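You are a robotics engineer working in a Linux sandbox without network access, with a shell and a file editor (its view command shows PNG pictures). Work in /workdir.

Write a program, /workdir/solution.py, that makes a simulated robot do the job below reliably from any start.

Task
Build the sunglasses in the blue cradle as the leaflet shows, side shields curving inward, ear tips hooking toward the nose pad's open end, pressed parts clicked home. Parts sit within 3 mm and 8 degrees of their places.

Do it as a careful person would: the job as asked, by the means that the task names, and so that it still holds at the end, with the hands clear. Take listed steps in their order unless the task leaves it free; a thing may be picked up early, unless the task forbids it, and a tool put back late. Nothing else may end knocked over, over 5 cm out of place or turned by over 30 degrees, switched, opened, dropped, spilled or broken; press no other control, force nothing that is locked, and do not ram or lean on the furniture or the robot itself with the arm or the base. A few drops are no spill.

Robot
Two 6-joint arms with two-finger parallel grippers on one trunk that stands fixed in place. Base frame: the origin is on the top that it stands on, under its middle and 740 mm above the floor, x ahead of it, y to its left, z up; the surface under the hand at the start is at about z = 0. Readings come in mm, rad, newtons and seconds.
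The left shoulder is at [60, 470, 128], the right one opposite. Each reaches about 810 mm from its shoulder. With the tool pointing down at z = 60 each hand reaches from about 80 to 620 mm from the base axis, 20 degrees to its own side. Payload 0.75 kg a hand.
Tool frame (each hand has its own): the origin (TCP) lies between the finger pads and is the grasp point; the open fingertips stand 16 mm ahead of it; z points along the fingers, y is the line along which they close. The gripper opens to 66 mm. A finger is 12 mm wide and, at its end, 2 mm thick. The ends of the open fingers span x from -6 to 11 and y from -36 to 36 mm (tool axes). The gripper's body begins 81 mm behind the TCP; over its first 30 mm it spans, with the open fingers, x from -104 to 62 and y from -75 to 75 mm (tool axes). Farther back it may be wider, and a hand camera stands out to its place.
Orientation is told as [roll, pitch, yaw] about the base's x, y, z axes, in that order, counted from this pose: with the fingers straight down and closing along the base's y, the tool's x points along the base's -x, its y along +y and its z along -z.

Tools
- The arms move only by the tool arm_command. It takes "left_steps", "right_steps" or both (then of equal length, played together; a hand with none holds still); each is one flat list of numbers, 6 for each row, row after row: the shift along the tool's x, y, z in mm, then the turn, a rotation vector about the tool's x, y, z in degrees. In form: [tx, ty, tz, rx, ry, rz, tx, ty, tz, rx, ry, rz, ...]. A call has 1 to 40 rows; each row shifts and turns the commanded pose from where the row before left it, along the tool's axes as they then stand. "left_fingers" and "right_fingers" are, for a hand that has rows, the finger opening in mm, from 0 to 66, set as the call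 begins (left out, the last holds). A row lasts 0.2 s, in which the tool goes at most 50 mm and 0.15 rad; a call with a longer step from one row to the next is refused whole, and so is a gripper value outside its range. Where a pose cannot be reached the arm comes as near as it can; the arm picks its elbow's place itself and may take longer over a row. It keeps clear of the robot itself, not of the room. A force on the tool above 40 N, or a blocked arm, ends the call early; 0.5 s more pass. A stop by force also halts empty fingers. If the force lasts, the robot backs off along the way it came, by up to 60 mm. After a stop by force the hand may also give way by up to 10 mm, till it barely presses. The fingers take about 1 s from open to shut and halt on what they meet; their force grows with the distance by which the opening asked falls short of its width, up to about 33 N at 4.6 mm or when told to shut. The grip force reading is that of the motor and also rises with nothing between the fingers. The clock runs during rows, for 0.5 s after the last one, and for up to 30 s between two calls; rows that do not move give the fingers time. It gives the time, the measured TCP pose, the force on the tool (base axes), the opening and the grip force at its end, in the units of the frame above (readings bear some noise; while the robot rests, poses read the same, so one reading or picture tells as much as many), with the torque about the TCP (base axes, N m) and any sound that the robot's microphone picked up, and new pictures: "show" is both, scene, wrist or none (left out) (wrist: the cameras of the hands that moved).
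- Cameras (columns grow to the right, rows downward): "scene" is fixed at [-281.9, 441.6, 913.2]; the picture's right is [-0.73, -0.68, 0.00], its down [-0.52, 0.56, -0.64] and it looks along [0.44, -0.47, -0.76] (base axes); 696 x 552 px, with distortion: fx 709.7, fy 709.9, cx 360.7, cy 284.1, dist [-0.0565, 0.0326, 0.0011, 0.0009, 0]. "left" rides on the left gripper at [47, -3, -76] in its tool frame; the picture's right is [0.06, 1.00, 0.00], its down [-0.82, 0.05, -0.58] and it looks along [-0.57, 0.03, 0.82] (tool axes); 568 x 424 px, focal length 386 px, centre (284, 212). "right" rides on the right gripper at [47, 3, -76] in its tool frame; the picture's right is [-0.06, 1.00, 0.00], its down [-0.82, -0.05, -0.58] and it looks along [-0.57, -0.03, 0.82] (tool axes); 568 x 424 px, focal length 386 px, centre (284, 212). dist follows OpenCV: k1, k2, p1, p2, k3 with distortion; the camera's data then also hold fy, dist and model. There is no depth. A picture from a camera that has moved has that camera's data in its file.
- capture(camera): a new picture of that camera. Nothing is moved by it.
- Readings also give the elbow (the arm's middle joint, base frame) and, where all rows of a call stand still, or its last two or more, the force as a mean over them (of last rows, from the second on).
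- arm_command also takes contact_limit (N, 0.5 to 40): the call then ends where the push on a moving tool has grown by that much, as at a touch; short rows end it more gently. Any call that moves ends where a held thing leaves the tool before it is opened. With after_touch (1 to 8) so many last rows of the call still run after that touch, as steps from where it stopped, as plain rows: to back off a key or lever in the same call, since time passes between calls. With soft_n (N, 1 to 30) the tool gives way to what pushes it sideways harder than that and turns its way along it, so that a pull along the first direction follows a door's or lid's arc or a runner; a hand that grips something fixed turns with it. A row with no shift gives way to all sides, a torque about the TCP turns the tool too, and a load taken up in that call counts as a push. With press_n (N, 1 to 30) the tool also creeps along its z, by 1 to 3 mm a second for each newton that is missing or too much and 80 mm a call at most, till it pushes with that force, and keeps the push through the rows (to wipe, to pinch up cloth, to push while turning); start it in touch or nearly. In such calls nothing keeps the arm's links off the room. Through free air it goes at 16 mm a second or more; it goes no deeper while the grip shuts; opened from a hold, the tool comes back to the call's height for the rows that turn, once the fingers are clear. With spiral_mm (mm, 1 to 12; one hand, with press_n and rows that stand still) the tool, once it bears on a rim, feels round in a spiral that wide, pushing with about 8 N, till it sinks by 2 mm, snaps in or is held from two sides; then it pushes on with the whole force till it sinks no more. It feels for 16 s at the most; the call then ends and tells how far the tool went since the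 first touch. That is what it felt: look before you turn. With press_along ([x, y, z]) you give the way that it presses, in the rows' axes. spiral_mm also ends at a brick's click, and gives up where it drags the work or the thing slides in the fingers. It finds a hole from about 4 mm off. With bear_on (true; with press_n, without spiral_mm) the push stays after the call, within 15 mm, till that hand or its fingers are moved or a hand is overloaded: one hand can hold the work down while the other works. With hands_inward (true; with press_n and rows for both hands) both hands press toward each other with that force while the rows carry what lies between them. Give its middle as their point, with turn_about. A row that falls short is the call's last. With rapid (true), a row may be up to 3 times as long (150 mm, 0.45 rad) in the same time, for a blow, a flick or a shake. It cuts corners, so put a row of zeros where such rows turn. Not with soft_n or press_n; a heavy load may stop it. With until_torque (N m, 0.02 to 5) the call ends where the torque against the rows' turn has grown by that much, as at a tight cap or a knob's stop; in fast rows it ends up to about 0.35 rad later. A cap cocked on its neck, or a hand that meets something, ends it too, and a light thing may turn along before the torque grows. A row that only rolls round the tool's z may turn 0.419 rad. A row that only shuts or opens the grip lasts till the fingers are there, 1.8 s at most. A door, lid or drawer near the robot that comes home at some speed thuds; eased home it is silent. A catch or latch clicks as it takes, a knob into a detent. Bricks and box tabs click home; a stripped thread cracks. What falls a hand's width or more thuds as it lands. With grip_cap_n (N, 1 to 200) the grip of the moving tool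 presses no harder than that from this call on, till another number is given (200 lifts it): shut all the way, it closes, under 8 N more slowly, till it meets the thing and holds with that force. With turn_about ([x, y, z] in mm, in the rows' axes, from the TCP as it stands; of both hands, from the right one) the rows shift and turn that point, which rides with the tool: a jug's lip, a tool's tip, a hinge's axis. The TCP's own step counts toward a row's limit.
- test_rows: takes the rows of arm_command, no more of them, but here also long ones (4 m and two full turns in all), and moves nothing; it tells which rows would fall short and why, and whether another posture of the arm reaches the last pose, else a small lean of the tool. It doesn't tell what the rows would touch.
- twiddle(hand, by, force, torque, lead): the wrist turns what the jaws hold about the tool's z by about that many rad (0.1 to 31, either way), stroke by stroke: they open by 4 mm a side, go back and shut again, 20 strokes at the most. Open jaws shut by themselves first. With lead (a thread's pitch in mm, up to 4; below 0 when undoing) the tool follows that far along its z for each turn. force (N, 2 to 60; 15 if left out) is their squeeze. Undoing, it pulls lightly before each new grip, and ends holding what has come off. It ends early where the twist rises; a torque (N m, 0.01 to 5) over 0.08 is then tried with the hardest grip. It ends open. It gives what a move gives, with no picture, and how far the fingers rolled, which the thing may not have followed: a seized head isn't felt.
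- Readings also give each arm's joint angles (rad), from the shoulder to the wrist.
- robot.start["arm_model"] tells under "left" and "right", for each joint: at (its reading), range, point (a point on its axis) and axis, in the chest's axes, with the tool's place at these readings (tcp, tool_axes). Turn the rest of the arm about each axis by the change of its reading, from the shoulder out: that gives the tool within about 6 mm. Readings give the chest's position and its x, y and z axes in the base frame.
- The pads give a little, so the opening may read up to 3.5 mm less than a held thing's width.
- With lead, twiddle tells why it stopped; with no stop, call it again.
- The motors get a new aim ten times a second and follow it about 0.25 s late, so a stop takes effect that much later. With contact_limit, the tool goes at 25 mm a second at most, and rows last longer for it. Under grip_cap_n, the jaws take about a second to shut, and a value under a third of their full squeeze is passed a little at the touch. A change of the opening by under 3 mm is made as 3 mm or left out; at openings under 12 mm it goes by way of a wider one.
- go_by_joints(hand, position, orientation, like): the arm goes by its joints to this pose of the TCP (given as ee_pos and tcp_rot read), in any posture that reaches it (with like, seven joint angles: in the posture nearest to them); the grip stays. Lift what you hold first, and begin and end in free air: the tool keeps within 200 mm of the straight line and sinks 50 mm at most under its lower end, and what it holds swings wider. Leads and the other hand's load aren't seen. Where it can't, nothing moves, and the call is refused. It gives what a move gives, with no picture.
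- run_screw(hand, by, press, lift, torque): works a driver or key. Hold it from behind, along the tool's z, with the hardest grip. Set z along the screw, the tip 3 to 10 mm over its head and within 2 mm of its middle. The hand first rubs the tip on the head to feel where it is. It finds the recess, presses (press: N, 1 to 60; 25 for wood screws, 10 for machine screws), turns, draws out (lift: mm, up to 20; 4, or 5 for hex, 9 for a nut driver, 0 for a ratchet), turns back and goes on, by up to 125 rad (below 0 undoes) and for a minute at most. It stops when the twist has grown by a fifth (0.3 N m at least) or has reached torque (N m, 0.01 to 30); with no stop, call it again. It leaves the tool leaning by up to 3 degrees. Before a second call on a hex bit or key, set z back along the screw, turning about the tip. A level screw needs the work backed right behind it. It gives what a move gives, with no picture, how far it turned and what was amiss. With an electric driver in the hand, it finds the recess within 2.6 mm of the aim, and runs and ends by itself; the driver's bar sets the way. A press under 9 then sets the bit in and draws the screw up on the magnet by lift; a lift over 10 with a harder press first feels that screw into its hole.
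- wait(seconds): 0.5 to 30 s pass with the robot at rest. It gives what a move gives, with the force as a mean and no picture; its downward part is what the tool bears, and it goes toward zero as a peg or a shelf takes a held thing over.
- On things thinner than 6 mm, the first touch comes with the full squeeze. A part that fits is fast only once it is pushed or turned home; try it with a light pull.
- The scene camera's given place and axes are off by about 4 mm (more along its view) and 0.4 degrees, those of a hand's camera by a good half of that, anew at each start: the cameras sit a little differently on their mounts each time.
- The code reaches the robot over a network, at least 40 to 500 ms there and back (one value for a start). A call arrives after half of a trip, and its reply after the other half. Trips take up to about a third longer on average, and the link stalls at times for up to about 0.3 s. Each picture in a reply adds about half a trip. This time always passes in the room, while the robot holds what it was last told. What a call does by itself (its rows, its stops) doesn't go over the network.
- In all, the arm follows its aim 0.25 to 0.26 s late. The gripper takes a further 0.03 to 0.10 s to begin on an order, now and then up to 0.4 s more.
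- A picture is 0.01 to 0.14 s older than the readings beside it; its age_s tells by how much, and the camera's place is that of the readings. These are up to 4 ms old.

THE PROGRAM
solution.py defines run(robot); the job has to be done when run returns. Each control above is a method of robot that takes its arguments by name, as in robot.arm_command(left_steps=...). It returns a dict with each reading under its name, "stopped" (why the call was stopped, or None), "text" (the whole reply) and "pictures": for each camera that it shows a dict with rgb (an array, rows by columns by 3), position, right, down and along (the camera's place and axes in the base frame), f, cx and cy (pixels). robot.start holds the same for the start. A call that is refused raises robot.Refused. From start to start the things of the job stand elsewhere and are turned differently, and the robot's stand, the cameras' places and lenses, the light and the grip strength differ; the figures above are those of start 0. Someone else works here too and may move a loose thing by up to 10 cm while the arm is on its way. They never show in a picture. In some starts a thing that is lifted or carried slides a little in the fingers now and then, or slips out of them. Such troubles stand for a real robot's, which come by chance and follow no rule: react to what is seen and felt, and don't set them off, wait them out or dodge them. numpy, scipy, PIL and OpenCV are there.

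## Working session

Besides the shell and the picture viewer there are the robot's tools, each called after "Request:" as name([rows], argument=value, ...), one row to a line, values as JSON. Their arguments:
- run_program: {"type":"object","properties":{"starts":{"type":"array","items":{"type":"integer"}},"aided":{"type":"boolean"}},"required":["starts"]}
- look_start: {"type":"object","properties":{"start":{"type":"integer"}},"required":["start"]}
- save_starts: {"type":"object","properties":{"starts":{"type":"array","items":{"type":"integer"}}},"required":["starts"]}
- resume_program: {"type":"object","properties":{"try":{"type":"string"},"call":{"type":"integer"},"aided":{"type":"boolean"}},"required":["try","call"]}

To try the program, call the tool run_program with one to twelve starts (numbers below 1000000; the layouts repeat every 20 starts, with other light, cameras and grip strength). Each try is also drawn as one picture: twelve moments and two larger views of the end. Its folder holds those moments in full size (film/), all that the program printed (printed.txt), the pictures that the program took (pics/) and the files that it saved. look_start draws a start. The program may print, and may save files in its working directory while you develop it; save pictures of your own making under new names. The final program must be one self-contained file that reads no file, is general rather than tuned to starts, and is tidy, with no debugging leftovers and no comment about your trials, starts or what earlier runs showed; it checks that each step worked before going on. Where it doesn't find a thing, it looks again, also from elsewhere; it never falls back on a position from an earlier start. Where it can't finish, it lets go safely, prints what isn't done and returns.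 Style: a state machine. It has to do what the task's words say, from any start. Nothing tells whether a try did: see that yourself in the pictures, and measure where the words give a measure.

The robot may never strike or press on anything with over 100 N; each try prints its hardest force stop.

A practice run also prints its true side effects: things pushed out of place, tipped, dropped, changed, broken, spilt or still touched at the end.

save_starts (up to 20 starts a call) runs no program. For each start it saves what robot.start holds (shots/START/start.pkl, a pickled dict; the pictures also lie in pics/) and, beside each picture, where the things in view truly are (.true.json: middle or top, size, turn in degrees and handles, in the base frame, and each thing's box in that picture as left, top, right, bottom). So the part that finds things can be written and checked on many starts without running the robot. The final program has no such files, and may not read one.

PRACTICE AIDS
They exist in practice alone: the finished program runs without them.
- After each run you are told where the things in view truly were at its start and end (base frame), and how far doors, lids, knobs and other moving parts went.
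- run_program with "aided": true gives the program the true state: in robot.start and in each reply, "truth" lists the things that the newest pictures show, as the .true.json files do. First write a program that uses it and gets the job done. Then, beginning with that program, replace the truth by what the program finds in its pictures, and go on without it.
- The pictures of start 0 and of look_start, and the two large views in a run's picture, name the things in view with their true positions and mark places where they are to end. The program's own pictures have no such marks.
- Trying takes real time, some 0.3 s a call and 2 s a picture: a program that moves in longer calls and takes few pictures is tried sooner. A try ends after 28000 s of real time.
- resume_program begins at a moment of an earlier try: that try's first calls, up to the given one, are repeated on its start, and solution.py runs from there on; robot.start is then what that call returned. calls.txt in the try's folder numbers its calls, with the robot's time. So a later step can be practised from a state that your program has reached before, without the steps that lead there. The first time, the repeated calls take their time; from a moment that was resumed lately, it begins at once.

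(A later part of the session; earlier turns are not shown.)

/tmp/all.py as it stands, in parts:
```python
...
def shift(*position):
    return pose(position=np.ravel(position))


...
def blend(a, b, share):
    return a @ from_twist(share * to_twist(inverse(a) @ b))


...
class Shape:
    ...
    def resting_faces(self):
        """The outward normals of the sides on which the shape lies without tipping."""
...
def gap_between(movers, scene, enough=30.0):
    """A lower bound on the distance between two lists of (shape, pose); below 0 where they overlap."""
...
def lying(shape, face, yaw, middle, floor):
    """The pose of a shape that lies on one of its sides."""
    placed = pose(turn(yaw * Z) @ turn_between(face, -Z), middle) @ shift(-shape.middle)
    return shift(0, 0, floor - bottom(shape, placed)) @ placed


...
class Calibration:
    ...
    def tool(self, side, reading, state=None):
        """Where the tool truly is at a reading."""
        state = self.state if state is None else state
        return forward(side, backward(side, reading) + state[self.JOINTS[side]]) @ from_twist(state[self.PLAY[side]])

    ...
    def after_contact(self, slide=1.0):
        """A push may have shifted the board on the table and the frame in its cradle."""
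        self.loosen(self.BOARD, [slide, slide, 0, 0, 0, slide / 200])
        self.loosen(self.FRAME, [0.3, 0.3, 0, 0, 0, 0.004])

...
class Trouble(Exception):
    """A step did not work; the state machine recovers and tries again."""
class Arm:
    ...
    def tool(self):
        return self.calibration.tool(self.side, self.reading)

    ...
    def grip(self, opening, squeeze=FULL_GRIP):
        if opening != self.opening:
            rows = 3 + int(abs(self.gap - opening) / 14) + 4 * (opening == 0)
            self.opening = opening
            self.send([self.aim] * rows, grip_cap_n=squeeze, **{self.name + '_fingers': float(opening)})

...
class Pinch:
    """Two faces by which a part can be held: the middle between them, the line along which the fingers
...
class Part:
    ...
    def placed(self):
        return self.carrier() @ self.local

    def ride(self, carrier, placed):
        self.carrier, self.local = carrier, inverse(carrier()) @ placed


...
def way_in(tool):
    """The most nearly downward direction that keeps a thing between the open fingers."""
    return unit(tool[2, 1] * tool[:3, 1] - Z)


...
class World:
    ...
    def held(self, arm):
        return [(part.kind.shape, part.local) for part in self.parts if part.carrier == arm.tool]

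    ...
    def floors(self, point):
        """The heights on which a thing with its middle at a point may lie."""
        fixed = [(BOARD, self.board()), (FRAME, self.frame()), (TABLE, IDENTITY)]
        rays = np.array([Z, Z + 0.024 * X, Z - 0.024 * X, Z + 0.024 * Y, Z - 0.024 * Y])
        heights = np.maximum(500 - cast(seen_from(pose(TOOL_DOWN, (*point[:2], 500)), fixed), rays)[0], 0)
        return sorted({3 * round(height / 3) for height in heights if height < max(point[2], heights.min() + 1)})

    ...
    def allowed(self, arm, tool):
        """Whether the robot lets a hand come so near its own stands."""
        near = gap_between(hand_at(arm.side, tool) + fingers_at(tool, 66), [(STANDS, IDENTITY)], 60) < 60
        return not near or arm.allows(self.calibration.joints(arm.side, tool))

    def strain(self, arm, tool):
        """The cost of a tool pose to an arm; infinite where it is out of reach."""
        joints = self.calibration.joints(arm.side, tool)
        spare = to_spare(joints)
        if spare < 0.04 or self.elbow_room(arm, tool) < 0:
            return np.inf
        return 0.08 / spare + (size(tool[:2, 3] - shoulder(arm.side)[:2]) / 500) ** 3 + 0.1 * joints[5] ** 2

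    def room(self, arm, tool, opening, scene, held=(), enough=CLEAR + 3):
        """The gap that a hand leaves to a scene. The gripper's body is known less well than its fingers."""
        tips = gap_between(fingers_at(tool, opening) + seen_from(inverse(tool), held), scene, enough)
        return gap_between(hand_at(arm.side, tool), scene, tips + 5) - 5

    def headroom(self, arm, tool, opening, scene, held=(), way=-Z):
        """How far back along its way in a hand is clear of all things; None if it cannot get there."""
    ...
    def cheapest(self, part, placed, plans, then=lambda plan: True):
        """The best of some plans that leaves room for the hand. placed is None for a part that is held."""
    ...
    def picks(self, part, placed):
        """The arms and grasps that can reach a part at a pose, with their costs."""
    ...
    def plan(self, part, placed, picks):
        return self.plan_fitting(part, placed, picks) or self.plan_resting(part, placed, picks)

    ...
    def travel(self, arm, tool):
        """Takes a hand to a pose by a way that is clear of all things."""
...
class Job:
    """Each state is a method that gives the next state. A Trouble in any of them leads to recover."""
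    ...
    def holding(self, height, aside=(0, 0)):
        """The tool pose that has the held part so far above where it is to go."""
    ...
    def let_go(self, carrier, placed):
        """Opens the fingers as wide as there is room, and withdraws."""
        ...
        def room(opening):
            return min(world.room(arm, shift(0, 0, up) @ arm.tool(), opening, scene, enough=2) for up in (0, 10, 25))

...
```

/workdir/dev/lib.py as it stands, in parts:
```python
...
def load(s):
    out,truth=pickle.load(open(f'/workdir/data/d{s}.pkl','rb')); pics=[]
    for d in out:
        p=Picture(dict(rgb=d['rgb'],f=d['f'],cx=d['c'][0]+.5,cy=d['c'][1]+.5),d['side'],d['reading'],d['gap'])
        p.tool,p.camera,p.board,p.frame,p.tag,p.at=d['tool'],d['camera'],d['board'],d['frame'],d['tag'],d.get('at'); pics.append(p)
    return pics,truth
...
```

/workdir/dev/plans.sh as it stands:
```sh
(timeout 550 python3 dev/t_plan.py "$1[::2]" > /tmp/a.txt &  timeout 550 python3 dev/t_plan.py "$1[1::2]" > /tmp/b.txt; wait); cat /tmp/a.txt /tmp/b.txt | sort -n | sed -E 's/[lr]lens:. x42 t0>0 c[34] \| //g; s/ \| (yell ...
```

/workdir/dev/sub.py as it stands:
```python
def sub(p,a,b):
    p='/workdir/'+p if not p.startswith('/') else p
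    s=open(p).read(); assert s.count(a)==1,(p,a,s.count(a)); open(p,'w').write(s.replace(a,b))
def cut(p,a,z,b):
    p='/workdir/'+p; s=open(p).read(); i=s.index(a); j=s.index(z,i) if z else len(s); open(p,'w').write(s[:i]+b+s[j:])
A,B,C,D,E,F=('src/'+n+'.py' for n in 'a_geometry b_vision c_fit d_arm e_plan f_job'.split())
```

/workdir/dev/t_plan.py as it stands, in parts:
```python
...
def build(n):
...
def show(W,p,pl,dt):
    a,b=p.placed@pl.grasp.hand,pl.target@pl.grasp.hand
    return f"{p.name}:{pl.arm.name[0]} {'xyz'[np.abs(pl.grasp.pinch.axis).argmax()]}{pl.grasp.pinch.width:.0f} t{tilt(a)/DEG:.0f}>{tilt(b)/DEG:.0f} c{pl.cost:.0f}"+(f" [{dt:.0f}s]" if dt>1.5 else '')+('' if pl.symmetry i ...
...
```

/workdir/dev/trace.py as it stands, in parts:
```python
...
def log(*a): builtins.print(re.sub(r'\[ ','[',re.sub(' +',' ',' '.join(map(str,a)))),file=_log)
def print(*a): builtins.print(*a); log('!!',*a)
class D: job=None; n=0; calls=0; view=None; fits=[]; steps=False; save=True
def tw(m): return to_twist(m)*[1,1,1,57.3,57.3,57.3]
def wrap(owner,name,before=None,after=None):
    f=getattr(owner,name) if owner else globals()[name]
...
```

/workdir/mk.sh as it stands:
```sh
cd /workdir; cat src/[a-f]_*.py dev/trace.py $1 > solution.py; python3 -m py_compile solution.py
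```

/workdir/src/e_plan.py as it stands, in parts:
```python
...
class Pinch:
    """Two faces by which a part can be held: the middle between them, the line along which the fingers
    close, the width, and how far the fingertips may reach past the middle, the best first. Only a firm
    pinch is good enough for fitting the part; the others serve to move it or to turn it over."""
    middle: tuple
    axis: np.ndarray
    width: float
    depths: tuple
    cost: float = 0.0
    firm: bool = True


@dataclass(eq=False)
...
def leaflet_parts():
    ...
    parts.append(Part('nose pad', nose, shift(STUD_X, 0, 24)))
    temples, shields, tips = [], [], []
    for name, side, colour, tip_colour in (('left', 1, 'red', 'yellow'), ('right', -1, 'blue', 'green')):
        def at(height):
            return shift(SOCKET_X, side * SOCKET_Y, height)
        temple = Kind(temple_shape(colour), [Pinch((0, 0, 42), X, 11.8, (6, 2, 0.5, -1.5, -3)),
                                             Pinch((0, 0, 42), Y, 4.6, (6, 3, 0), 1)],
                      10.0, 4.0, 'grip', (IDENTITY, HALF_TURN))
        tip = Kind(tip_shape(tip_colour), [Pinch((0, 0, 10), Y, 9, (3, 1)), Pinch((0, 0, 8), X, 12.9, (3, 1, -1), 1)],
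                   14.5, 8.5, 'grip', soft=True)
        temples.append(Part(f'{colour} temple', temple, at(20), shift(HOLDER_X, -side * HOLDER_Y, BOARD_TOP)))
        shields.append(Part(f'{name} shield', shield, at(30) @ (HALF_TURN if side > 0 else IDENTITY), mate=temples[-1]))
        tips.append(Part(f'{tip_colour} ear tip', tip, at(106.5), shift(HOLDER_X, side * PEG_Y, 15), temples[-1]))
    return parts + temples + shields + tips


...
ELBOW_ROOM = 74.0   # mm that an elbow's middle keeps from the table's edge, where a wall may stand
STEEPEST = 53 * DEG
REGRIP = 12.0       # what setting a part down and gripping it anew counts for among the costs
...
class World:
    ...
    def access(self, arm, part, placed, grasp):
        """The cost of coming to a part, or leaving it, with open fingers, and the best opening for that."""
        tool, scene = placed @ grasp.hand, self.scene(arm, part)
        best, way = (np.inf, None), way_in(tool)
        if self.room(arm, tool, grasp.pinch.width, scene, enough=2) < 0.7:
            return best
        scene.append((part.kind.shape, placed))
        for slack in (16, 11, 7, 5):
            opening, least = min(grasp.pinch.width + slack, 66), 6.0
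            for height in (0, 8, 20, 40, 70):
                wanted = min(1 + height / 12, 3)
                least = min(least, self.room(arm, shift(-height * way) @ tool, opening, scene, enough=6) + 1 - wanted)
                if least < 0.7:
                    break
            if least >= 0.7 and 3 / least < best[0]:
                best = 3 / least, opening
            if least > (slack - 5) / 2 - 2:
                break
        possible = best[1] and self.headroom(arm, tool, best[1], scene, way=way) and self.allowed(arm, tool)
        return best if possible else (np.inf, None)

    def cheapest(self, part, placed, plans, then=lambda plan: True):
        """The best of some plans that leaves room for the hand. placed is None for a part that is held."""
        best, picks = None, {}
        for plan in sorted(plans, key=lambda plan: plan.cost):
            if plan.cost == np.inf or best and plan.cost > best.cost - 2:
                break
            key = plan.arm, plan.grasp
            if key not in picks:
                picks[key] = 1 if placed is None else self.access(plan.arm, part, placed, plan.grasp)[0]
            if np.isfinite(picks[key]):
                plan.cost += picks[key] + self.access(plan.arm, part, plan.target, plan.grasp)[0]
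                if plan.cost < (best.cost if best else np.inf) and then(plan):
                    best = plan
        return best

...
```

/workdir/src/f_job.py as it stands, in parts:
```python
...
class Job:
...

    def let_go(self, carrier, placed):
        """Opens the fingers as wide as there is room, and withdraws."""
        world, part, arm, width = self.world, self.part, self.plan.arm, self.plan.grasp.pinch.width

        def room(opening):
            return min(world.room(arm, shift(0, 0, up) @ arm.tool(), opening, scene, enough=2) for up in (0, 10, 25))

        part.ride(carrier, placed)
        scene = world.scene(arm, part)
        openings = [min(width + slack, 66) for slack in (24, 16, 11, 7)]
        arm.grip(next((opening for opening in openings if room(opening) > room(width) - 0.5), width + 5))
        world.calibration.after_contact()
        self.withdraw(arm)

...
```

```bash
cd /workdir && PYTHONPATH=dev python3 - <<'EOF'
from sub import *
cut(E,"        best, way = (np.inf, None), way_in(tool)","    def cheapest(",'''        best, way = (np.inf, None), way_in(tool)
        if self.room(arm, tool, grasp.pinch.width, scene, enough=2) < 0.7:
            return best
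        scene.append((part.kind.shape, placed))
        for slack in (16, 11, 7, 5, WIDE):
            if best[0] < 3 / max(slack / 2, 1e-3) or best[1] and slack == WIDE:
                break
            opening, least = min(grasp.pinch.width + slack, 66), 6.0
            for height in (0, 8, 20, 40, 70):
                wanted = min(1 + height / 12, 3)
                least = min(least, self.room(arm, shift(-height * way) @ tool, opening, scene, enough=6) + 1 - wanted)
                if least < 0.7:
                    break
            if least >= 0.7 and 3 / least < best[0]:
                best = 3 / least, opening
        possible = best[1] and self.headroom(arm, tool, best[1], scene, way=way) and self.allowed(arm, tool)
        return best if possible else (np.inf, None)

''')
sub(E,"3 / max(slack / 2, 1e-3)","6 / slack")
sub(E,"STEEPEST = 53","WIDE = 44.0         # mm of slack with which open fingers pass a hook\nSTEEPEST = 53")
cut(F,"        def room(opening):","        world.calibration.after_contact()",'''        def room(opening, scene):
            return min(world.room(arm, shift(0, 0, up) @ arm.tool(), opening, scene, enough=2) for up in (0, 10, 25, 40))

        part.ride(carrier, placed)
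        scene, needed = world.scene(arm), room(width, world.scene(arm, part)) - 0.5
        openings = [min(width + slack, 66) for slack in (24, 16, 11, 7, WIDE)]
        arm.grip(next((opening for opening in openings if room(opening, scene) > needed), width + 5))
''')
EOF
cat > /tmp/t.py <<'EOF'
import sys; sys.argv=['x','[]']
exec(open('/workdir/dev/t_plan.py').read())
W=build(0); rng=np.random.default_rng(int(os.environ.get('S',0)))
for k in (7,):
    p=W.parts[k]; sh=p.kind.shape
    for q in W.parts[:k]: q.carrier,q.local=W.frame,q.place
    for face in sh.resting_faces[1::2]:
      for n in range(6):
        spot=[(130,60),(270,-30),(330,100),(140,-200),(300,-250),(160,150)][n]; floor=W.floors(np.r_[spot,12])[-1]
        p.ride(W.board,lying(sh,face,rng.uniform(0,6.3),np.r_[spot,0],floor))
        if gap_between([(sh,shift(0,0,1)@p.placed)],W.scene(W.arms[0],p),3)<0: continue
        out=[]
        for j in range(4):
            t0=time.time(); pl=W.plan(p,p.placed,W.picks(p,p.placed))
            if not pl: out.append('NONE [%.0fs]'%(time.time()-t0)); break
            out.append(show(W,p,pl,time.time()-t0))
            if pl.symmetry is not None: break
            p.ride(W.board,pl.settled)
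        print(face.round(1),spot,' | '.join(out).replace(p.name,''),flush=True)
EOF
timeout 400 python3 /tmp/t.py; cp /tmp/a.txt /tmp/a0.txt; cp /tmp/b.txt /tmp/b0.txt; sh dev/plans.sh "list(range(20))" >/dev/null; for k in a b; do diff <(sed -E 's/ \[[0-9]+s\]//g' /tmp/${k}0.txt | tr '|' '\n') <(sed -E 's/ \[[0-9]+s\]//g' /tmp/$k.txt | tr '|' '\n'); done
```

```text
[-0.  -1.   0.1] (130, 60) :l x13 t7>7 c11 [15s] REST tilt 93 | :l x13 t43>50 c11
[-0.  -1.   0.1] (270, -30) :l x13 t43>50 c14
[-0.  -1.   0.1] (330, 100) :l x13 t3>3 c10 [7s] REST tilt 93 | :l x13 t43>50 c11
[-0.  -1.   0.1] (140, -200) :r x13 t43>50 c11 [23s] REST tilt 0 | :l y9 t10>10 c6
[-0.  -1.   0.1] (160, 150) :l x13 t3>3 c10 [9s] REST tilt 93 | :l x13 t43>50 c11
[-0.   1.   0.1] (130, 60) :r x13 t23>23 c14 [14s] REST tilt 93 | :r x13 t43>50 c12
[-0.   1.   0.1] (270, -30) :r x13 t43>50 c15
[-0.   1.   0.1] (330, 100) :r x13 t43>50 c15
[-0.   1.   0.1] (140, -200) :r x13 t3>3 c10 [7s] REST tilt 93 | :r x13 t43>50 c12
[-0.   1.   0.1] (300, -250) :r x13 t3>3 c11 [10s] REST tilt 93 | :r x13 t43>50 c12
[-0.   1.   0.1] (160, 150) :l x13 t3>3 c11 [10s] REST tilt 93 | :r x13 t43>50 c16
38c38
<  rshield:r y11 t10>10 c6 
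---
>  rshield:r y11 t20>20 c6 
43c43
<  nose:l z11 t39>48 c15 REST tilt 90 
---
>  nose:l z11 t39>48 c13 REST tilt 90 
64c64
<  nose:l y12 t18>20 c6 
---
>  nose:l y12 t18>20 c5 
73c73
<  nose:r y12 t28>30 c8 
---
>  nose:r y12 t28>30 c7 
16,17c16
<  rshield:r x49 t20>20 c9 REST tilt 0 
<  rshield:r y11 t10>10 c5 
---
>  rshield:r y11 t10>10 c8 
32,33c31
<  nose:l y22 t9>22 c7 REST tilt 8 
<  nose:l y12 t4>0 c3 
---
>  nose:l y12 t14>10 c4 
79,80c77
<  nose:l y22 t32>22 c9 REST tilt 8 
<  nose:l y12 t16>20 c8 
---
>  nose:l y12 t38>40 c11 
90,91c87,88
<  nose:l y22 t11>32 c7 REST tilt 8 
<  nose:l y12 t16>20 c7 
---
>  nose:l y22 t1>22 c6 REST tilt 8 
>  nose:l y12 t4>0 c3 
```

```bash
cd /workdir && PYTHONPATH=dev python3 - <<'EOF'
from sub import *
sub(E,"""        for slack in (16, 11, 7, 5, WIDE):
            if best[0] < 6 / slack or best[1] and slack == WIDE:
""","""        for slack in grasp.pinch.slacks:
            if best[0] < 6 / slack:
""")
sub(E,"WIDE = 44.0         # mm of slack with which open fingers pass a hook\n","")
sub(E,"""    firm: bool = True
""","""    firm: bool = True
    slacks: tuple = (16, 11, 7, 5)      # by how much the open fingers may be wider
""")
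sub(E,"""[Pinch((0, 0, 10), Y, 9, (3, 1)), Pinch((0, 0, 8), X, 12.9, (3, 1, -1), 1)],
""","""[Pinch((0, 0, 10), Y, 9, (3, 1)),
                                           Pinch((0, 0, 8), X, 12.9, (3, 1, -1), 1, slacks=(44,))],
""")
cut(F,"    def let_go(self","        world.calibration.after_contact()",'''    def let_go(self, carrier, placed):
        """Opens the fingers as wide as there is room, and withdraws."""
        world, part, arm, pinch = self.world, self.part, self.plan.arm, self.plan.grasp.pinch

        def room(opening):
            return min(world.room(arm, shift(0, 0, up) @ arm.tool(), opening, scene, enough=2) for up in (0, 10, 25))

        part.ride(carrier, placed)
        scene = world.scene(arm, part)
        openings = [min(pinch.width + slack, 66) for slack in (pinch.slacks[0] + 8, *pinch.slacks)]
        arm.grip(next((opening for opening in openings if room(opening) > room(pinch.width) - 0.5), openings[-1]))
''')
EOF
sh dev/plans.sh "list(range(20))" >/dev/null; for k in a b; do diff <(sed -E 's/ \[[0-9]+s\]//g' /tmp/${k}0.txt | tr '|' '\n') <(sed -E 's/ \[[0-9]+s\]//g' /tmp/$k.txt | tr '|' '\n'); done
```

```text
38c38
<  rshield:r y11 t10>10 c6 
---
>  rshield:r y11 t20>20 c6 
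43c43
<  nose:l z11 t39>48 c15 REST tilt 90 
---
>  nose:l z11 t39>48 c13 REST tilt 90 
64c64
<  nose:l y12 t18>20 c6 
---
>  nose:l y12 t18>20 c5 
73c73
<  nose:r y12 t28>30 c8 
---
>  nose:r y12 t28>30 c7 
16,17c16
<  rshield:r x49 t20>20 c9 REST tilt 0 
<  rshield:r y11 t10>10 c5 
---
>  rshield:r y11 t0>0 c9 
32,33c31
<  nose:l y22 t9>22 c7 REST tilt 8 
<  nose:l y12 t4>0 c3 
---
>  nose:l y12 t14>10 c4 
79,80c77
<  nose:l y22 t32>22 c9 REST tilt 8 
<  nose:l y12 t16>20 c8 
---
>  nose:l y12 t38>40 c11 
90,91c87,88
<  nose:l y22 t11>32 c7 REST tilt 8 
<  nose:l y12 t16>20 c7 
---
>  nose:l y22 t1>22 c6 REST tilt 8 
>  nose:l y12 t4>0 c3 
```

```bash
cd /workdir && cat > dev/x_drop.py <<'EOF'

# ---- practice only: the hand opens on the way, once for each chosen part
_init=Job.__init__
def _i(self,robot):
    _init(self,robot); w=self.world
    D.rng=np.random.default_rng(int(abs(robot.start['left_ee_pos'][0]*10+robot.start['right_ee_pos'][1]*1000)))
    todo,drops=MODES[D.rng.integers(len(MODES))]
    log('MODE',todo,drops)
    for k,p in enumerate(w.parts): p.done=k not in todo
    D.drops=[w.parts[k] for k in drops]
Job.__init__=_i
_carry=Job.carry
def _c2(self):
    if self.part in D.drops:
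        D.drops.remove(self.part); w,arm=self.world,self.plan.arm
        h=w.headroom(arm,self.holding(0),arm.gap,w.scene(arm),w.held(arm)) or 60
        a,b=arm.tool(),self.holding(h+10)
        for k in range(30):
            s=D.rng.uniform(0,1); t=blend(a,b,s); t=shift(0,0,3*k)@t
            if w.strain(arm,t)<np.inf and w.room(arm,t,arm.gap,w.scene(arm),w.held(arm))>15: break
        w.travel(arm,t); log('DROP',self.part.name,s,self.part.placed[:3,3])
        arm.grip(min(66,arm.gap+25)); arm.grip(0)
        raise Trouble('injected drop')
    return _carry(self)
Job.carry=_c2
Job.inspect=lambda self:self.finish
MODES=[((0,1),(0,1)),((3,4),(3,4)),((3,4,7,8),(7,8)),((2,3,5),(2,5))]
EOF
sh mk.sh dev/x_drop.py; python3 - <<'EOF'
import pickle,numpy as np,glob
for s in range(20):
    r=pickle.load(open(f'/workdir/shots/{s}/start.pkl','rb'))
    print(s,np.random.default_rng(int(abs(r['left_ee_pos'][0]*10+r['right_ee_pos'][1]*1000))).integers(4),end='; ')
EOF
```

```text
0 0; 1 3; 2 2; 3 1; 4 3; 5 0; 6 3; 7 1; 8 1; 9 1; 10 1; 11 1; 12 3; 13 0; 14 1; 15 2; 16 2; 17 1; 18 2; 19 2; 
```

Request:
run_program(starts=[0,5,3,7,10,2,15,18,1,4], aided=true)

```text
start 0: the program ran to its end; ended at 920 s after 432 calls; force stops 0; side effects: none; picture: runs/041_start0/film.png
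truly, at the start (base frame, mm): black side shield middle [132.0, 35.0, 20.0], turned 50.0 degrees; black side shield middle [261.0, 64.0, 20.0], turned 47.0 degrees; brown lens middle [120.0, 100.0, 23.0], turned -90.0 degrees; red temple arm middle [230.0, -163.0, 59.0], turned -90.0 degrees; yellow ear tip middle [222.0, 175.0, 39.0], turned -90.0 degrees; brown lens middle [120.0, -160.0, 23.0], turned -90.0 degrees; blue temple arm middle [230.0, 107.0, 59.0], turned -90.0 degrees; green ear tip middle [222.0, -235.0, 39.0], turned -90.0 degrees; orange nose pad middle [265.0, 193.0, 14.0], turned -91.0 degrees; white frame front middle [195.0, -30.0, 24.0], turned -90.0 degrees; sunglasses board middle [175.0, -30.0, 17.0], turned -90.0 degrees; sunglasses leaflet middle [514.0, -69.0, 133.0], turned -79.0 degrees
truly, at the end (base frame, mm): black side shield middle [133.0, 35.0, 20.0], turned 50.0 degrees; black side shield middle [261.0, 64.0, 20.0], turned 46.0 degrees; brown lens middle [197.0, 1.0, 24.0], turned -137.0 degrees; red temple arm middle [231.0, -163.0, 59.0], turned -90.0 degrees; yellow ear tip middle [222.0, 175.0, 39.0], turned -90.0 degrees; brown lens middle [121.0, -160.0, 23.0], turned -90.0 degrees; blue temple arm middle [231.0, 107.0, 59.0], turned -90.0 degrees; green ear tip middle [223.0, -235.0, 39.0], turned -90.0 degrees; orange nose pad middle [266.0, 193.0, 14.0], turned -91.0 degrees; white frame front middle [196.0, -29.0, 24.0], turned -90.0 degrees; sunglasses leaflet middle [514.0, -69.0, 133.0], turned -79.0 degrees; sunglasses board middle [176.0, -30.0, 17.0], turned -90.0 degrees
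left lens: injected drop
left lens: it is not in its place
left lens: there is no way to grip it
left lens: there is no way to grip it
left lens: there is no way to grip it
left lens: there is no way to grip it
left lens: there is no way to grip it
left lens: there is no way to grip it
left lens: there is no way to grip it
left lens: there is no way to grip it
Not done: left lens, right lens

start 5: the program ran to its end; ended at 1126 s after 594 calls; force stops 0; side effects: none; picture: runs/041_start5/film.png
truly, at the start (base frame, mm): black side shield middle [262.0, 220.0, 20.0], turned -82.0 degrees; black side shield middle [107.0, -271.0, 20.0], turned -161.0 degrees; brown lens middle [120.0, 100.0, 23.0], turned -90.0 degrees; red temple arm middle [230.0, -163.0, 59.0], turned -90.0 degrees; yellow ear tip middle [222.0, 175.0, 39.0], turned -90.0 degrees; brown lens middle [120.0, -160.0, 23.0], turned -90.0 degrees; blue temple arm middle [230.0, 107.0, 59.0], turned -90.0 degrees; green ear tip middle [222.0, -235.0, 39.0], turned -90.0 degrees; orange nose pad middle [199.0, -179.0, 14.0], turned 2.0 degrees; sunglasses leaflet middle [482.0, -20.0, 133.0], turned -99.0 degrees; white frame front middle [195.0, -30.0, 24.0], turned -90.0 degrees; sunglasses board middle [175.0, -30.0, 17.0], turned -90.0 degrees
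truly, at the end (base frame, mm): black side shield middle [263.0, 220.0, 20.0], turned -82.0 degrees; black side shield middle [107.0, -271.0, 20.0], turned -161.0 degrees; brown lens middle [195.0, 3.0, 23.0], turned 170.0 degrees; red temple arm middle [230.0, -163.0, 59.0], turned -90.0 degrees; yellow ear tip middle [222.0, 175.0, 39.0], turned -90.0 degrees; brown lens middle [192.0, -65.0, 24.0], turned -65.0 degrees; blue temple arm middle [230.0, 107.0, 59.0], turned -90.0 degrees; green ear tip middle [222.0, -235.0, 39.0], turned -90.0 degrees; orange nose pad middle [199.0, -179.0, 14.0], turned 2.0 degrees; white frame front middle [195.0, -31.0, 24.0], turned -90.0 degrees; sunglasses board middle [175.0, -30.0, 17.0], turned -90.0 degrees
left lens: injected drop
right lens: injected drop
right lens: it is not in its place
right lens: there is no way to grip it
right lens: there is no way to grip it
right lens: there is no way to grip it
right lens: there is no way to grip it
right lens: there is no way to grip it
right lens: there is no way to grip it
right lens: there is no way to grip it
right lens: there is no way to grip it
Not done: right lens

start 3: the program ran to its end; ended at 1044 s after 655 calls; force stops 0; side effects: none; picture: runs/041_start3/film.png
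truly, at the start (base frame, mm): black side shield middle [218.0, 212.0, 20.0], turned 101.0 degrees; black side shield middle [197.0, -152.0, 20.0], turned 14.0 degrees; brown lens middle [120.0, 100.0, 23.0], turned -90.0 degrees; red temple arm middle [230.0, -163.0, 59.0], turned -90.0 degrees; yellow ear tip middle [222.0, 175.0, 39.0], turned -90.0 degrees; brown lens middle [120.0, -160.0, 23.0], turned -90.0 degrees; blue temple arm middle [230.0, 107.0, 59.0], turned -90.0 degrees; green ear tip middle [222.0, -235.0, 39.0], turned -90.0 degrees; orange nose pad middle [281.0, 91.0, 12.0], turned 101.0 degrees; sunglasses leaflet middle [476.0, 63.0, 133.0], turned -75.0 degrees
truly, at the end (base frame, mm): black side shield middle [218.0, 212.0, 20.0], turned 101.0 degrees; brown lens middle [120.0, 100.0, 23.0], turned -90.0 degrees; red temple arm middle [199.0, 36.0, 71.0], turned -89.0 degrees; yellow ear tip middle [222.0, 175.0, 39.0], turned -90.0 degrees; blue temple arm middle [110.0, 171.0, 12.0], turned -86.0 degrees; green ear tip middle [222.0, -235.0, 39.0], turned -90.0 degrees; orange nose pad middle [281.0, 91.0, 12.0], turned 101.0 degrees; white frame front middle [195.0, -30.0, 24.0], turned -90.0 degrees; sunglasses leaflet middle [476.0, 63.0, 133.0], turned -75.0 degrees; sunglasses board middle [175.0, -30.0, 17.0], turned -90.0 degrees
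red temple: injected drop
blue temple: injected drop
blue temple: the frame is not seen
blue temple: the frame is not seen
blue temple: the frame is not seen
blue temple: the frame is not seen
blue temple: the frame is not seen
blue temple: the frame is not seen
blue temple: the frame is not seen
blue temple: a move ended early: stopped in row 7 (left hand): the held thing left the tool; the commanded pose is now the measured one
blue temple: the frame is not seen
Not done: blue temple

start 7: the program ran to its end; ended at 929 s after 610 calls; force stops 0; side effects: none; picture: runs/041_start7/film.png
truly, at the start (base frame, mm): black side shield middle [153.0, 273.0, 20.0], turned 100.0 degrees; black side shield middle [152.0, -155.0, 20.0], turned 54.0 degrees; brown lens middle [120.0, 200.0, 23.0], turned -90.0 degrees; red temple arm middle [230.0, -63.0, 59.0], turned -90.0 degrees; yellow ear tip middle [222.0, 275.0, 39.0], turned -90.0 degrees; brown lens middle [120.0, -60.0, 23.0], turned -90.0 degrees; blue temple arm middle [230.0, 207.0, 59.0], turned -90.0 degrees; green ear tip middle [222.0, -135.0, 39.0], turned -90.0 degrees; orange nose pad middle [69.0, 293.0, 12.0], turned 78.0 degrees; white frame front middle [195.0, 70.0, 24.0], turned -90.0 degrees; sunglasses board middle [175.0, 70.0, 17.0], turned -90.0 degrees; sunglasses leaflet middle [464.0, -54.0, 133.0], turned -105.0 degrees
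truly, at the end (base frame, mm): black side shield middle [153.0, 273.0, 20.0], turned 100.0 degrees; black side shield middle [153.0, -154.0, 20.0], turned 54.0 degrees; brown lens middle [120.0, 200.0, 23.0], turned -90.0 degrees; red temple arm middle [200.0, 137.0, 71.0], turned 91.0 degrees; yellow ear tip middle [222.0, 275.0, 39.0], turned -90.0 degrees; brown lens middle [120.0, -60.0, 23.0], turned -90.0 degrees; blue temple arm middle [200.0, 5.0, 71.0], turned 90.0 degrees; green ear tip middle [222.0, -135.0, 39.0], turned -90.0 degrees; orange nose pad middle [68.0, 293.0, 11.0], turned 80.0 degrees; white frame front middle [196.0, 71.0, 24.0], turned -90.0 degrees; sunglasses board middle [175.0, 70.0, 17.0], turned -90.0 degrees; sunglasses leaflet middle [464.0, -54.0, 133.0], turned -105.0 degrees
red temple: injected drop
blue temple: injected drop
The sunglasses are built.

start 10: the program ran to its end; ended at 826 s after 556 calls; force stops 0; side effects: none; picture: runs/041_start10/film.png
truly, at the start (base frame, mm): black side shield middle [191.0, 108.0, 20.0], turned -154.0 degrees; black side shield middle [84.0, 4.0, 20.0], turned -4.0 degrees; brown lens middle [120.0, 100.0, 23.0], turned -90.0 degrees; red temple arm middle [230.0, -163.0, 59.0], turned -90.0 degrees; yellow ear tip middle [222.0, 175.0, 39.0], turned -90.0 degrees; brown lens middle [120.0, -160.0, 23.0], turned -90.0 degrees; blue temple arm middle [230.0, 107.0, 59.0], turned -90.0 degrees; green ear tip middle [222.0, -235.0, 39.0], turned -90.0 degrees; orange nose pad middle [270.0, 192.0, 14.0], turned 159.0 degrees; sunglasses leaflet middle [495.0, -135.0, 133.0], turned -111.0 degrees
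truly, at the end (base frame, mm): black side shield middle [191.0, 108.0, 20.0], turned -154.0 degrees; black side shield middle [84.0, 4.0, 20.0], turned -4.0 degrees; brown lens middle [120.0, 100.0, 23.0], turned -90.0 degrees; red temple arm middle [198.0, 37.0, 71.0], turned -91.0 degrees; yellow ear tip middle [222.0, 175.0, 39.0], turned -90.0 degrees; brown lens middle [120.0, -160.0, 23.0], turned -92.0 degrees; blue temple arm middle [199.0, -96.0, 71.0], turned 91.0 degrees; orange nose pad middle [270.0, 192.0, 14.0], turned 159.0 degrees; sunglasses leaflet middle [495.0, -135.0, 133.0], turned -111.0 degrees; white frame front middle [195.0, -29.0, 24.0], turned -90.0 degrees; sunglasses board middle [175.0, -30.0, 17.0], turned -90.0 degrees
red temple: injected drop
blue temple: injected drop
blue temple: a move ended early: stopped in row 6 (right hand): the held thing left the tool; the commanded pose is now the measured one
The sunglasses are built.

start 2: the program ran to its end; ended at 887 s after 548 calls; force stops 0; side effects: none; picture: runs/041_start2/film.png
truly, at the start (base frame, mm): black side shield middle [90.0, 270.0, 20.0], turned -45.0 degrees; black side shield middle [301.0, -198.0, 7.0], turned -34.0 degrees; brown lens middle [120.0, 200.0, 23.0], turned -90.0 degrees; red temple arm middle [230.0, -63.0, 59.0], turned -90.0 degrees; yellow ear tip middle [222.0, 275.0, 39.0], turned -90.0 degrees; brown lens middle [120.0, -60.0, 23.0], turned -90.0 degrees; blue temple arm middle [230.0, 207.0, 59.0], turned -90.0 degrees; green ear tip middle [222.0, -135.0, 39.0], turned -90.0 degrees; orange nose pad middle [127.0, -159.0, 14.0], turned 20.0 degrees; sunglasses leaflet middle [421.0, 122.0, 133.0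], turned -91.0 degrees
truly, at the end (base frame, mm): black side shield middle [89.0, 271.0, 20.0], turned -45.0 degrees; black side shield middle [301.0, -198.0, 7.0], turned -34.0 degrees; brown lens middle [120.0, 200.0, 23.0], turned -90.0 degrees; red temple arm middle [198.0, 136.0, 71.0], turned -89.0 degrees; yellow ear tip middle [190.0, 136.0, 130.0], turned -89.0 degrees; brown lens middle [120.0, -60.0, 23.0], turned -90.0 degrees; blue temple arm middle [199.0, 4.0, 71.0], turned -90.0 degrees; green ear tip middle [191.0, 4.0, 130.0], turned -88.0 degrees; orange nose pad middle [127.0, -158.0, 14.0], turned 20.0 degrees; sunglasses leaflet middle [421.0, 122.0, 133.0], turned -91.0 degrees; white frame front middle [195.0, 70.0, 24.0], turned -89.0 degrees; sunglasses board middle [175.0, 70.0, 17.0], turned -90.0 degrees
yellow ear tip: injected drop
green ear tip: injected drop
The sunglasses are built.

start 15: the program ran to its end; ended at 1070 s after 565 calls; force stops 0; side effects: none; picture: runs/041_start15/film.png
truly, at the start (base frame, mm): black side shield middle [96.0, 174.0, 20.0], turned 14.0 degrees; brown lens middle [120.0, 100.0, 23.0], turned -90.0 degrees; red temple arm middle [230.0, -163.0, 59.0], turned -90.0 degrees; yellow ear tip middle [222.0, 175.0, 39.0], turned -90.0 degrees; brown lens middle [120.0, -160.0, 23.0], turned -90.0 degrees; blue temple arm middle [230.0, 107.0, 59.0], turned -90.0 degrees; green ear tip middle [222.0, -235.0, 39.0], turned -90.0 degrees; orange nose pad middle [273.0, -139.0, 14.0], turned -140.0 degrees; white frame front middle [195.0, -30.0, 24.0], turned -90.0 degrees; sunglasses leaflet middle [476.0, -81.0, 133.0], turned -84.0 degrees; sunglasses board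 middle [175.0, -30.0, 17.0], turned -90.0 degrees
truly, at the end (base frame, mm): black side shield middle [96.0, 174.0, 20.0], turned 14.0 degrees; brown lens middle [120.0, 100.0, 23.0], turned -90.0 degrees; red temple arm middle [198.0, 36.0, 71.0], turned -90.0 degrees; yellow ear tip middle [169.0, 63.0, 13.0], turned 155.0 degrees; brown lens middle [120.0, -160.0, 23.0], turned -90.0 degrees; blue temple arm middle [199.0, -97.0, 71.0], turned -89.0 degrees; green ear tip middle [222.0, -235.0, 39.0], turned -90.0 degrees; orange nose pad middle [273.0, -139.0, 14.0], turned -140.0 degrees; sunglasses leaflet middle [476.0, -81.0, 133.0], turned -84.0 degrees; white frame front middle [195.0, -30.0, 24.0], turned -90.0 degrees; sunglasses board middle [175.0, -30.0, 17.0], turned -90.0 degrees
yellow ear tip: injected drop
yellow ear tip: there is no way to grip it
yellow ear tip: there is no way to grip it
yellow ear tip: there is no way to grip it
yellow ear tip: there is no way to grip it
yellow ear tip: there is no way to grip it
yellow ear tip: there is no way to grip it
yellow ear tip: there is no way to grip it
yellow ear tip: there is no way to grip it
yellow ear tip: there is no way to grip it
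Not done: yellow ear tip, green ear tip

start 18: the program ran to its end; ended at 1222 s after 698 calls; force stops 0; side effects: none; picture: runs/041_start18/film.png
truly, at the start (base frame, mm): black side shield middle [166.0, 247.0, 20.0], turned -153.0 degrees; black side shield middle [92.0, -239.0, 18.0], turned 162.0 degrees; brown lens middle [120.0, 150.0, 23.0], turned -90.0 degrees; red temple arm middle [230.0, -113.0, 59.0], turned -90.0 degrees; yellow ear tip middle [222.0, 225.0, 39.0], turned -90.0 degrees; brown lens middle [120.0, -110.0, 23.0], turned -90.0 degrees; blue temple arm middle [230.0, 157.0, 59.0], turned -90.0 degrees; green ear tip middle [222.0, -185.0, 39.0], turned -90.0 degrees; orange nose pad middle [277.0, 166.0, 14.0], turned -113.0 degrees
truly, at the end (base frame, mm): black side shield middle [166.0, 246.0, 20.0], turned -153.0 degrees; black side shield middle [92.0, -240.0, 18.0], turned 162.0 degrees; brown lens middle [120.0, 150.0, 23.0], turned -90.0 degrees; red temple arm middle [199.0, 86.0, 71.0], turned -91.0 degrees; yellow ear tip middle [191.0, 86.0, 130.0], turned -91.0 degrees; brown lens middle [120.0, -110.0, 23.0], turned -90.0 degrees; blue temple arm middle [198.0, -47.0, 71.0], turned -91.0 degrees; green ear tip middle [196.0, -73.0, 33.0], turned -90.0 degrees; orange nose pad middle [277.0, 166.0, 14.0], turned -114.0 degrees; white frame front middle [195.0, 20.0, 24.0], turned -90.0 degrees; sunglasses board middle [175.0, 20.0, 17.0], turned -90.0 degrees
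yellow ear tip: injected drop
green ear tip: injected drop
green ear tip: there is no way to grip it
green ear tip: there is no way to grip it
green ear tip: there is no way to grip it
green ear tip: there is no way to grip it
green ear tip: there is no way to grip it
green ear tip: there is no way to grip it
green ear tip: there is no way to grip it
green ear tip: there is no way to grip it
green ear tip: there is no way to grip it
Not done: green ear tip

start 1: the program ran to its end; ended at 780 s after 524 calls; force stops 0; side effects: none; picture: runs/041_start1/film.png
truly, at the start (base frame, mm): black side shield middle [263.0, -40.0, 20.0], turned 22.0 degrees; black side shield middle [103.0, -93.0, 20.0], turned 42.0 degrees; brown lens middle [120.0, 100.0, 23.0], turned -90.0 degrees; red temple arm middle [230.0, -163.0, 59.0], turned -90.0 degrees; yellow ear tip middle [222.0, 175.0, 39.0], turned -90.0 degrees; brown lens middle [120.0, -160.0, 23.0], turned -90.0 degrees; blue temple arm middle [230.0, 107.0, 59.0], turned -90.0 degrees; green ear tip middle [222.0, -235.0, 39.0], turned -90.0 degrees; orange nose pad middle [75.0, 155.0, 14.0], turned -133.0 degrees; white frame front middle [195.0, -30.0, 24.0], turned -90.0 degrees; sunglasses board middle [175.0, -30.0, 17.0], turned -90.0 degrees; sunglasses leaflet middle [474.0, -151.0, 133.0], turned -106.0 degrees
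truly, at the end (base frame, mm): black side shield middle [199.0, 33.0, 41.0], turned 90.0 degrees; black side shield middle [103.0, -93.0, 20.0], turned 42.0 degrees; brown lens middle [120.0, 100.0, 23.0], turned -90.0 degrees; red temple arm middle [199.0, 36.0, 71.0], turned -91.0 degrees; yellow ear tip middle [222.0, 175.0, 39.0], turned -90.0 degrees; brown lens middle [120.0, -160.0, 23.0], turned -90.0 degrees; blue temple arm middle [230.0, 106.0, 59.0], turned -90.0 degrees; green ear tip middle [222.0, -235.0, 39.0], turned -90.0 degrees; orange nose pad middle [194.0, -30.0, 30.0], turned -90.0 degrees; sunglasses leaflet middle [474.0, -151.0, 133.0], turned -106.0 degrees; white frame front middle [195.0, -30.0, 24.0], turned -90.0 degrees; sunglasses board middle [175.0, -30.0, 17.0], turned -90.0 degrees
nose pad: injected drop
left shield: injected drop
The sunglasses are built.

start 4: the program ran to its end; ended at 666 s after 408 calls; force stops 0; side effects: none; picture: runs/041_start4/film.png
truly, at the start (base frame, mm): black side shield middle [260.0, 68.0, 20.0], turned -113.0 degrees; black side shield middle [271.0, -106.0, 20.0], turned -52.0 degrees; brown lens middle [120.0, 100.0, 23.0], turned -90.0 degrees; red temple arm middle [230.0, -163.0, 59.0], turned -90.0 degrees; yellow ear tip middle [222.0, 175.0, 39.0], turned -90.0 degrees; brown lens middle [120.0, -160.0, 23.0], turned -90.0 degrees; blue temple arm middle [230.0, 107.0, 59.0], turned -90.0 degrees; green ear tip middle [222.0, -235.0, 39.0], turned -90.0 degrees; orange nose pad middle [88.0, -110.0, 14.0], turned -92.0 degrees; white frame front middle [195.0, -30.0, 24.0], turned -90.0 degrees; sunglasses board middle [175.0, -30.0, 17.0],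 turned -90.0 degrees; sunglasses leaflet middle [498.0, 20.0, 133.0], turned -103.0 degrees
truly, at the end (base frame, mm): black side shield middle [200.0, 33.0, 41.0], turned 90.0 degrees; black side shield middle [271.0, -106.0, 20.0], turned -52.0 degrees; brown lens middle [120.0, 100.0, 23.0], turned -90.0 degrees; red temple arm middle [200.0, 37.0, 71.0], turned -90.0 degrees; yellow ear tip middle [222.0, 175.0, 39.0], turned -90.0 degrees; brown lens middle [120.0, -160.0, 23.0], turned -90.0 degrees; blue temple arm middle [230.0, 107.0, 59.0], turned -90.0 degrees; green ear tip middle [222.0, -235.0, 39.0], turned -90.0 degrees; orange nose pad middle [194.0, -30.0, 30.0], turned -89.0 degrees; white frame front middle [195.0, -30.0, 24.0], turned -90.0 degrees; sunglasses board middle [175.0, -30.0, 17.0], turned -90.0 degrees
nose pad: injected drop
left shield: injected drop
The sunglasses are built.
```

```bash
cd /workdir; ls; wc -l src/*; cat mk.sh; ls runs | tail -20
```

```text
__pycache__
data
dev
mk.sh
pics
runs
shots
solution.py
src
src_old
start0
   429 src/a_geometry.py
   339 src/b_vision.py
   329 src/c_fit.py
   177 src/d_arm.py
   422 src/e_plan.py
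   451 src/f_job.py
  2147 total
cd /workdir; cat src/[a-f]_*.py dev/trace.py $1 > solution.py; python3 -m py_compile solution.py
037_start125
037_start127
037_start128
037_start129
037_start130
037_start136
037_start137
038_start125
039_start125
040_start125
041_start0
041_start1
041_start10
041_start15
041_start18
041_start2
041_start3
041_start4
041_start5
041_start7
```

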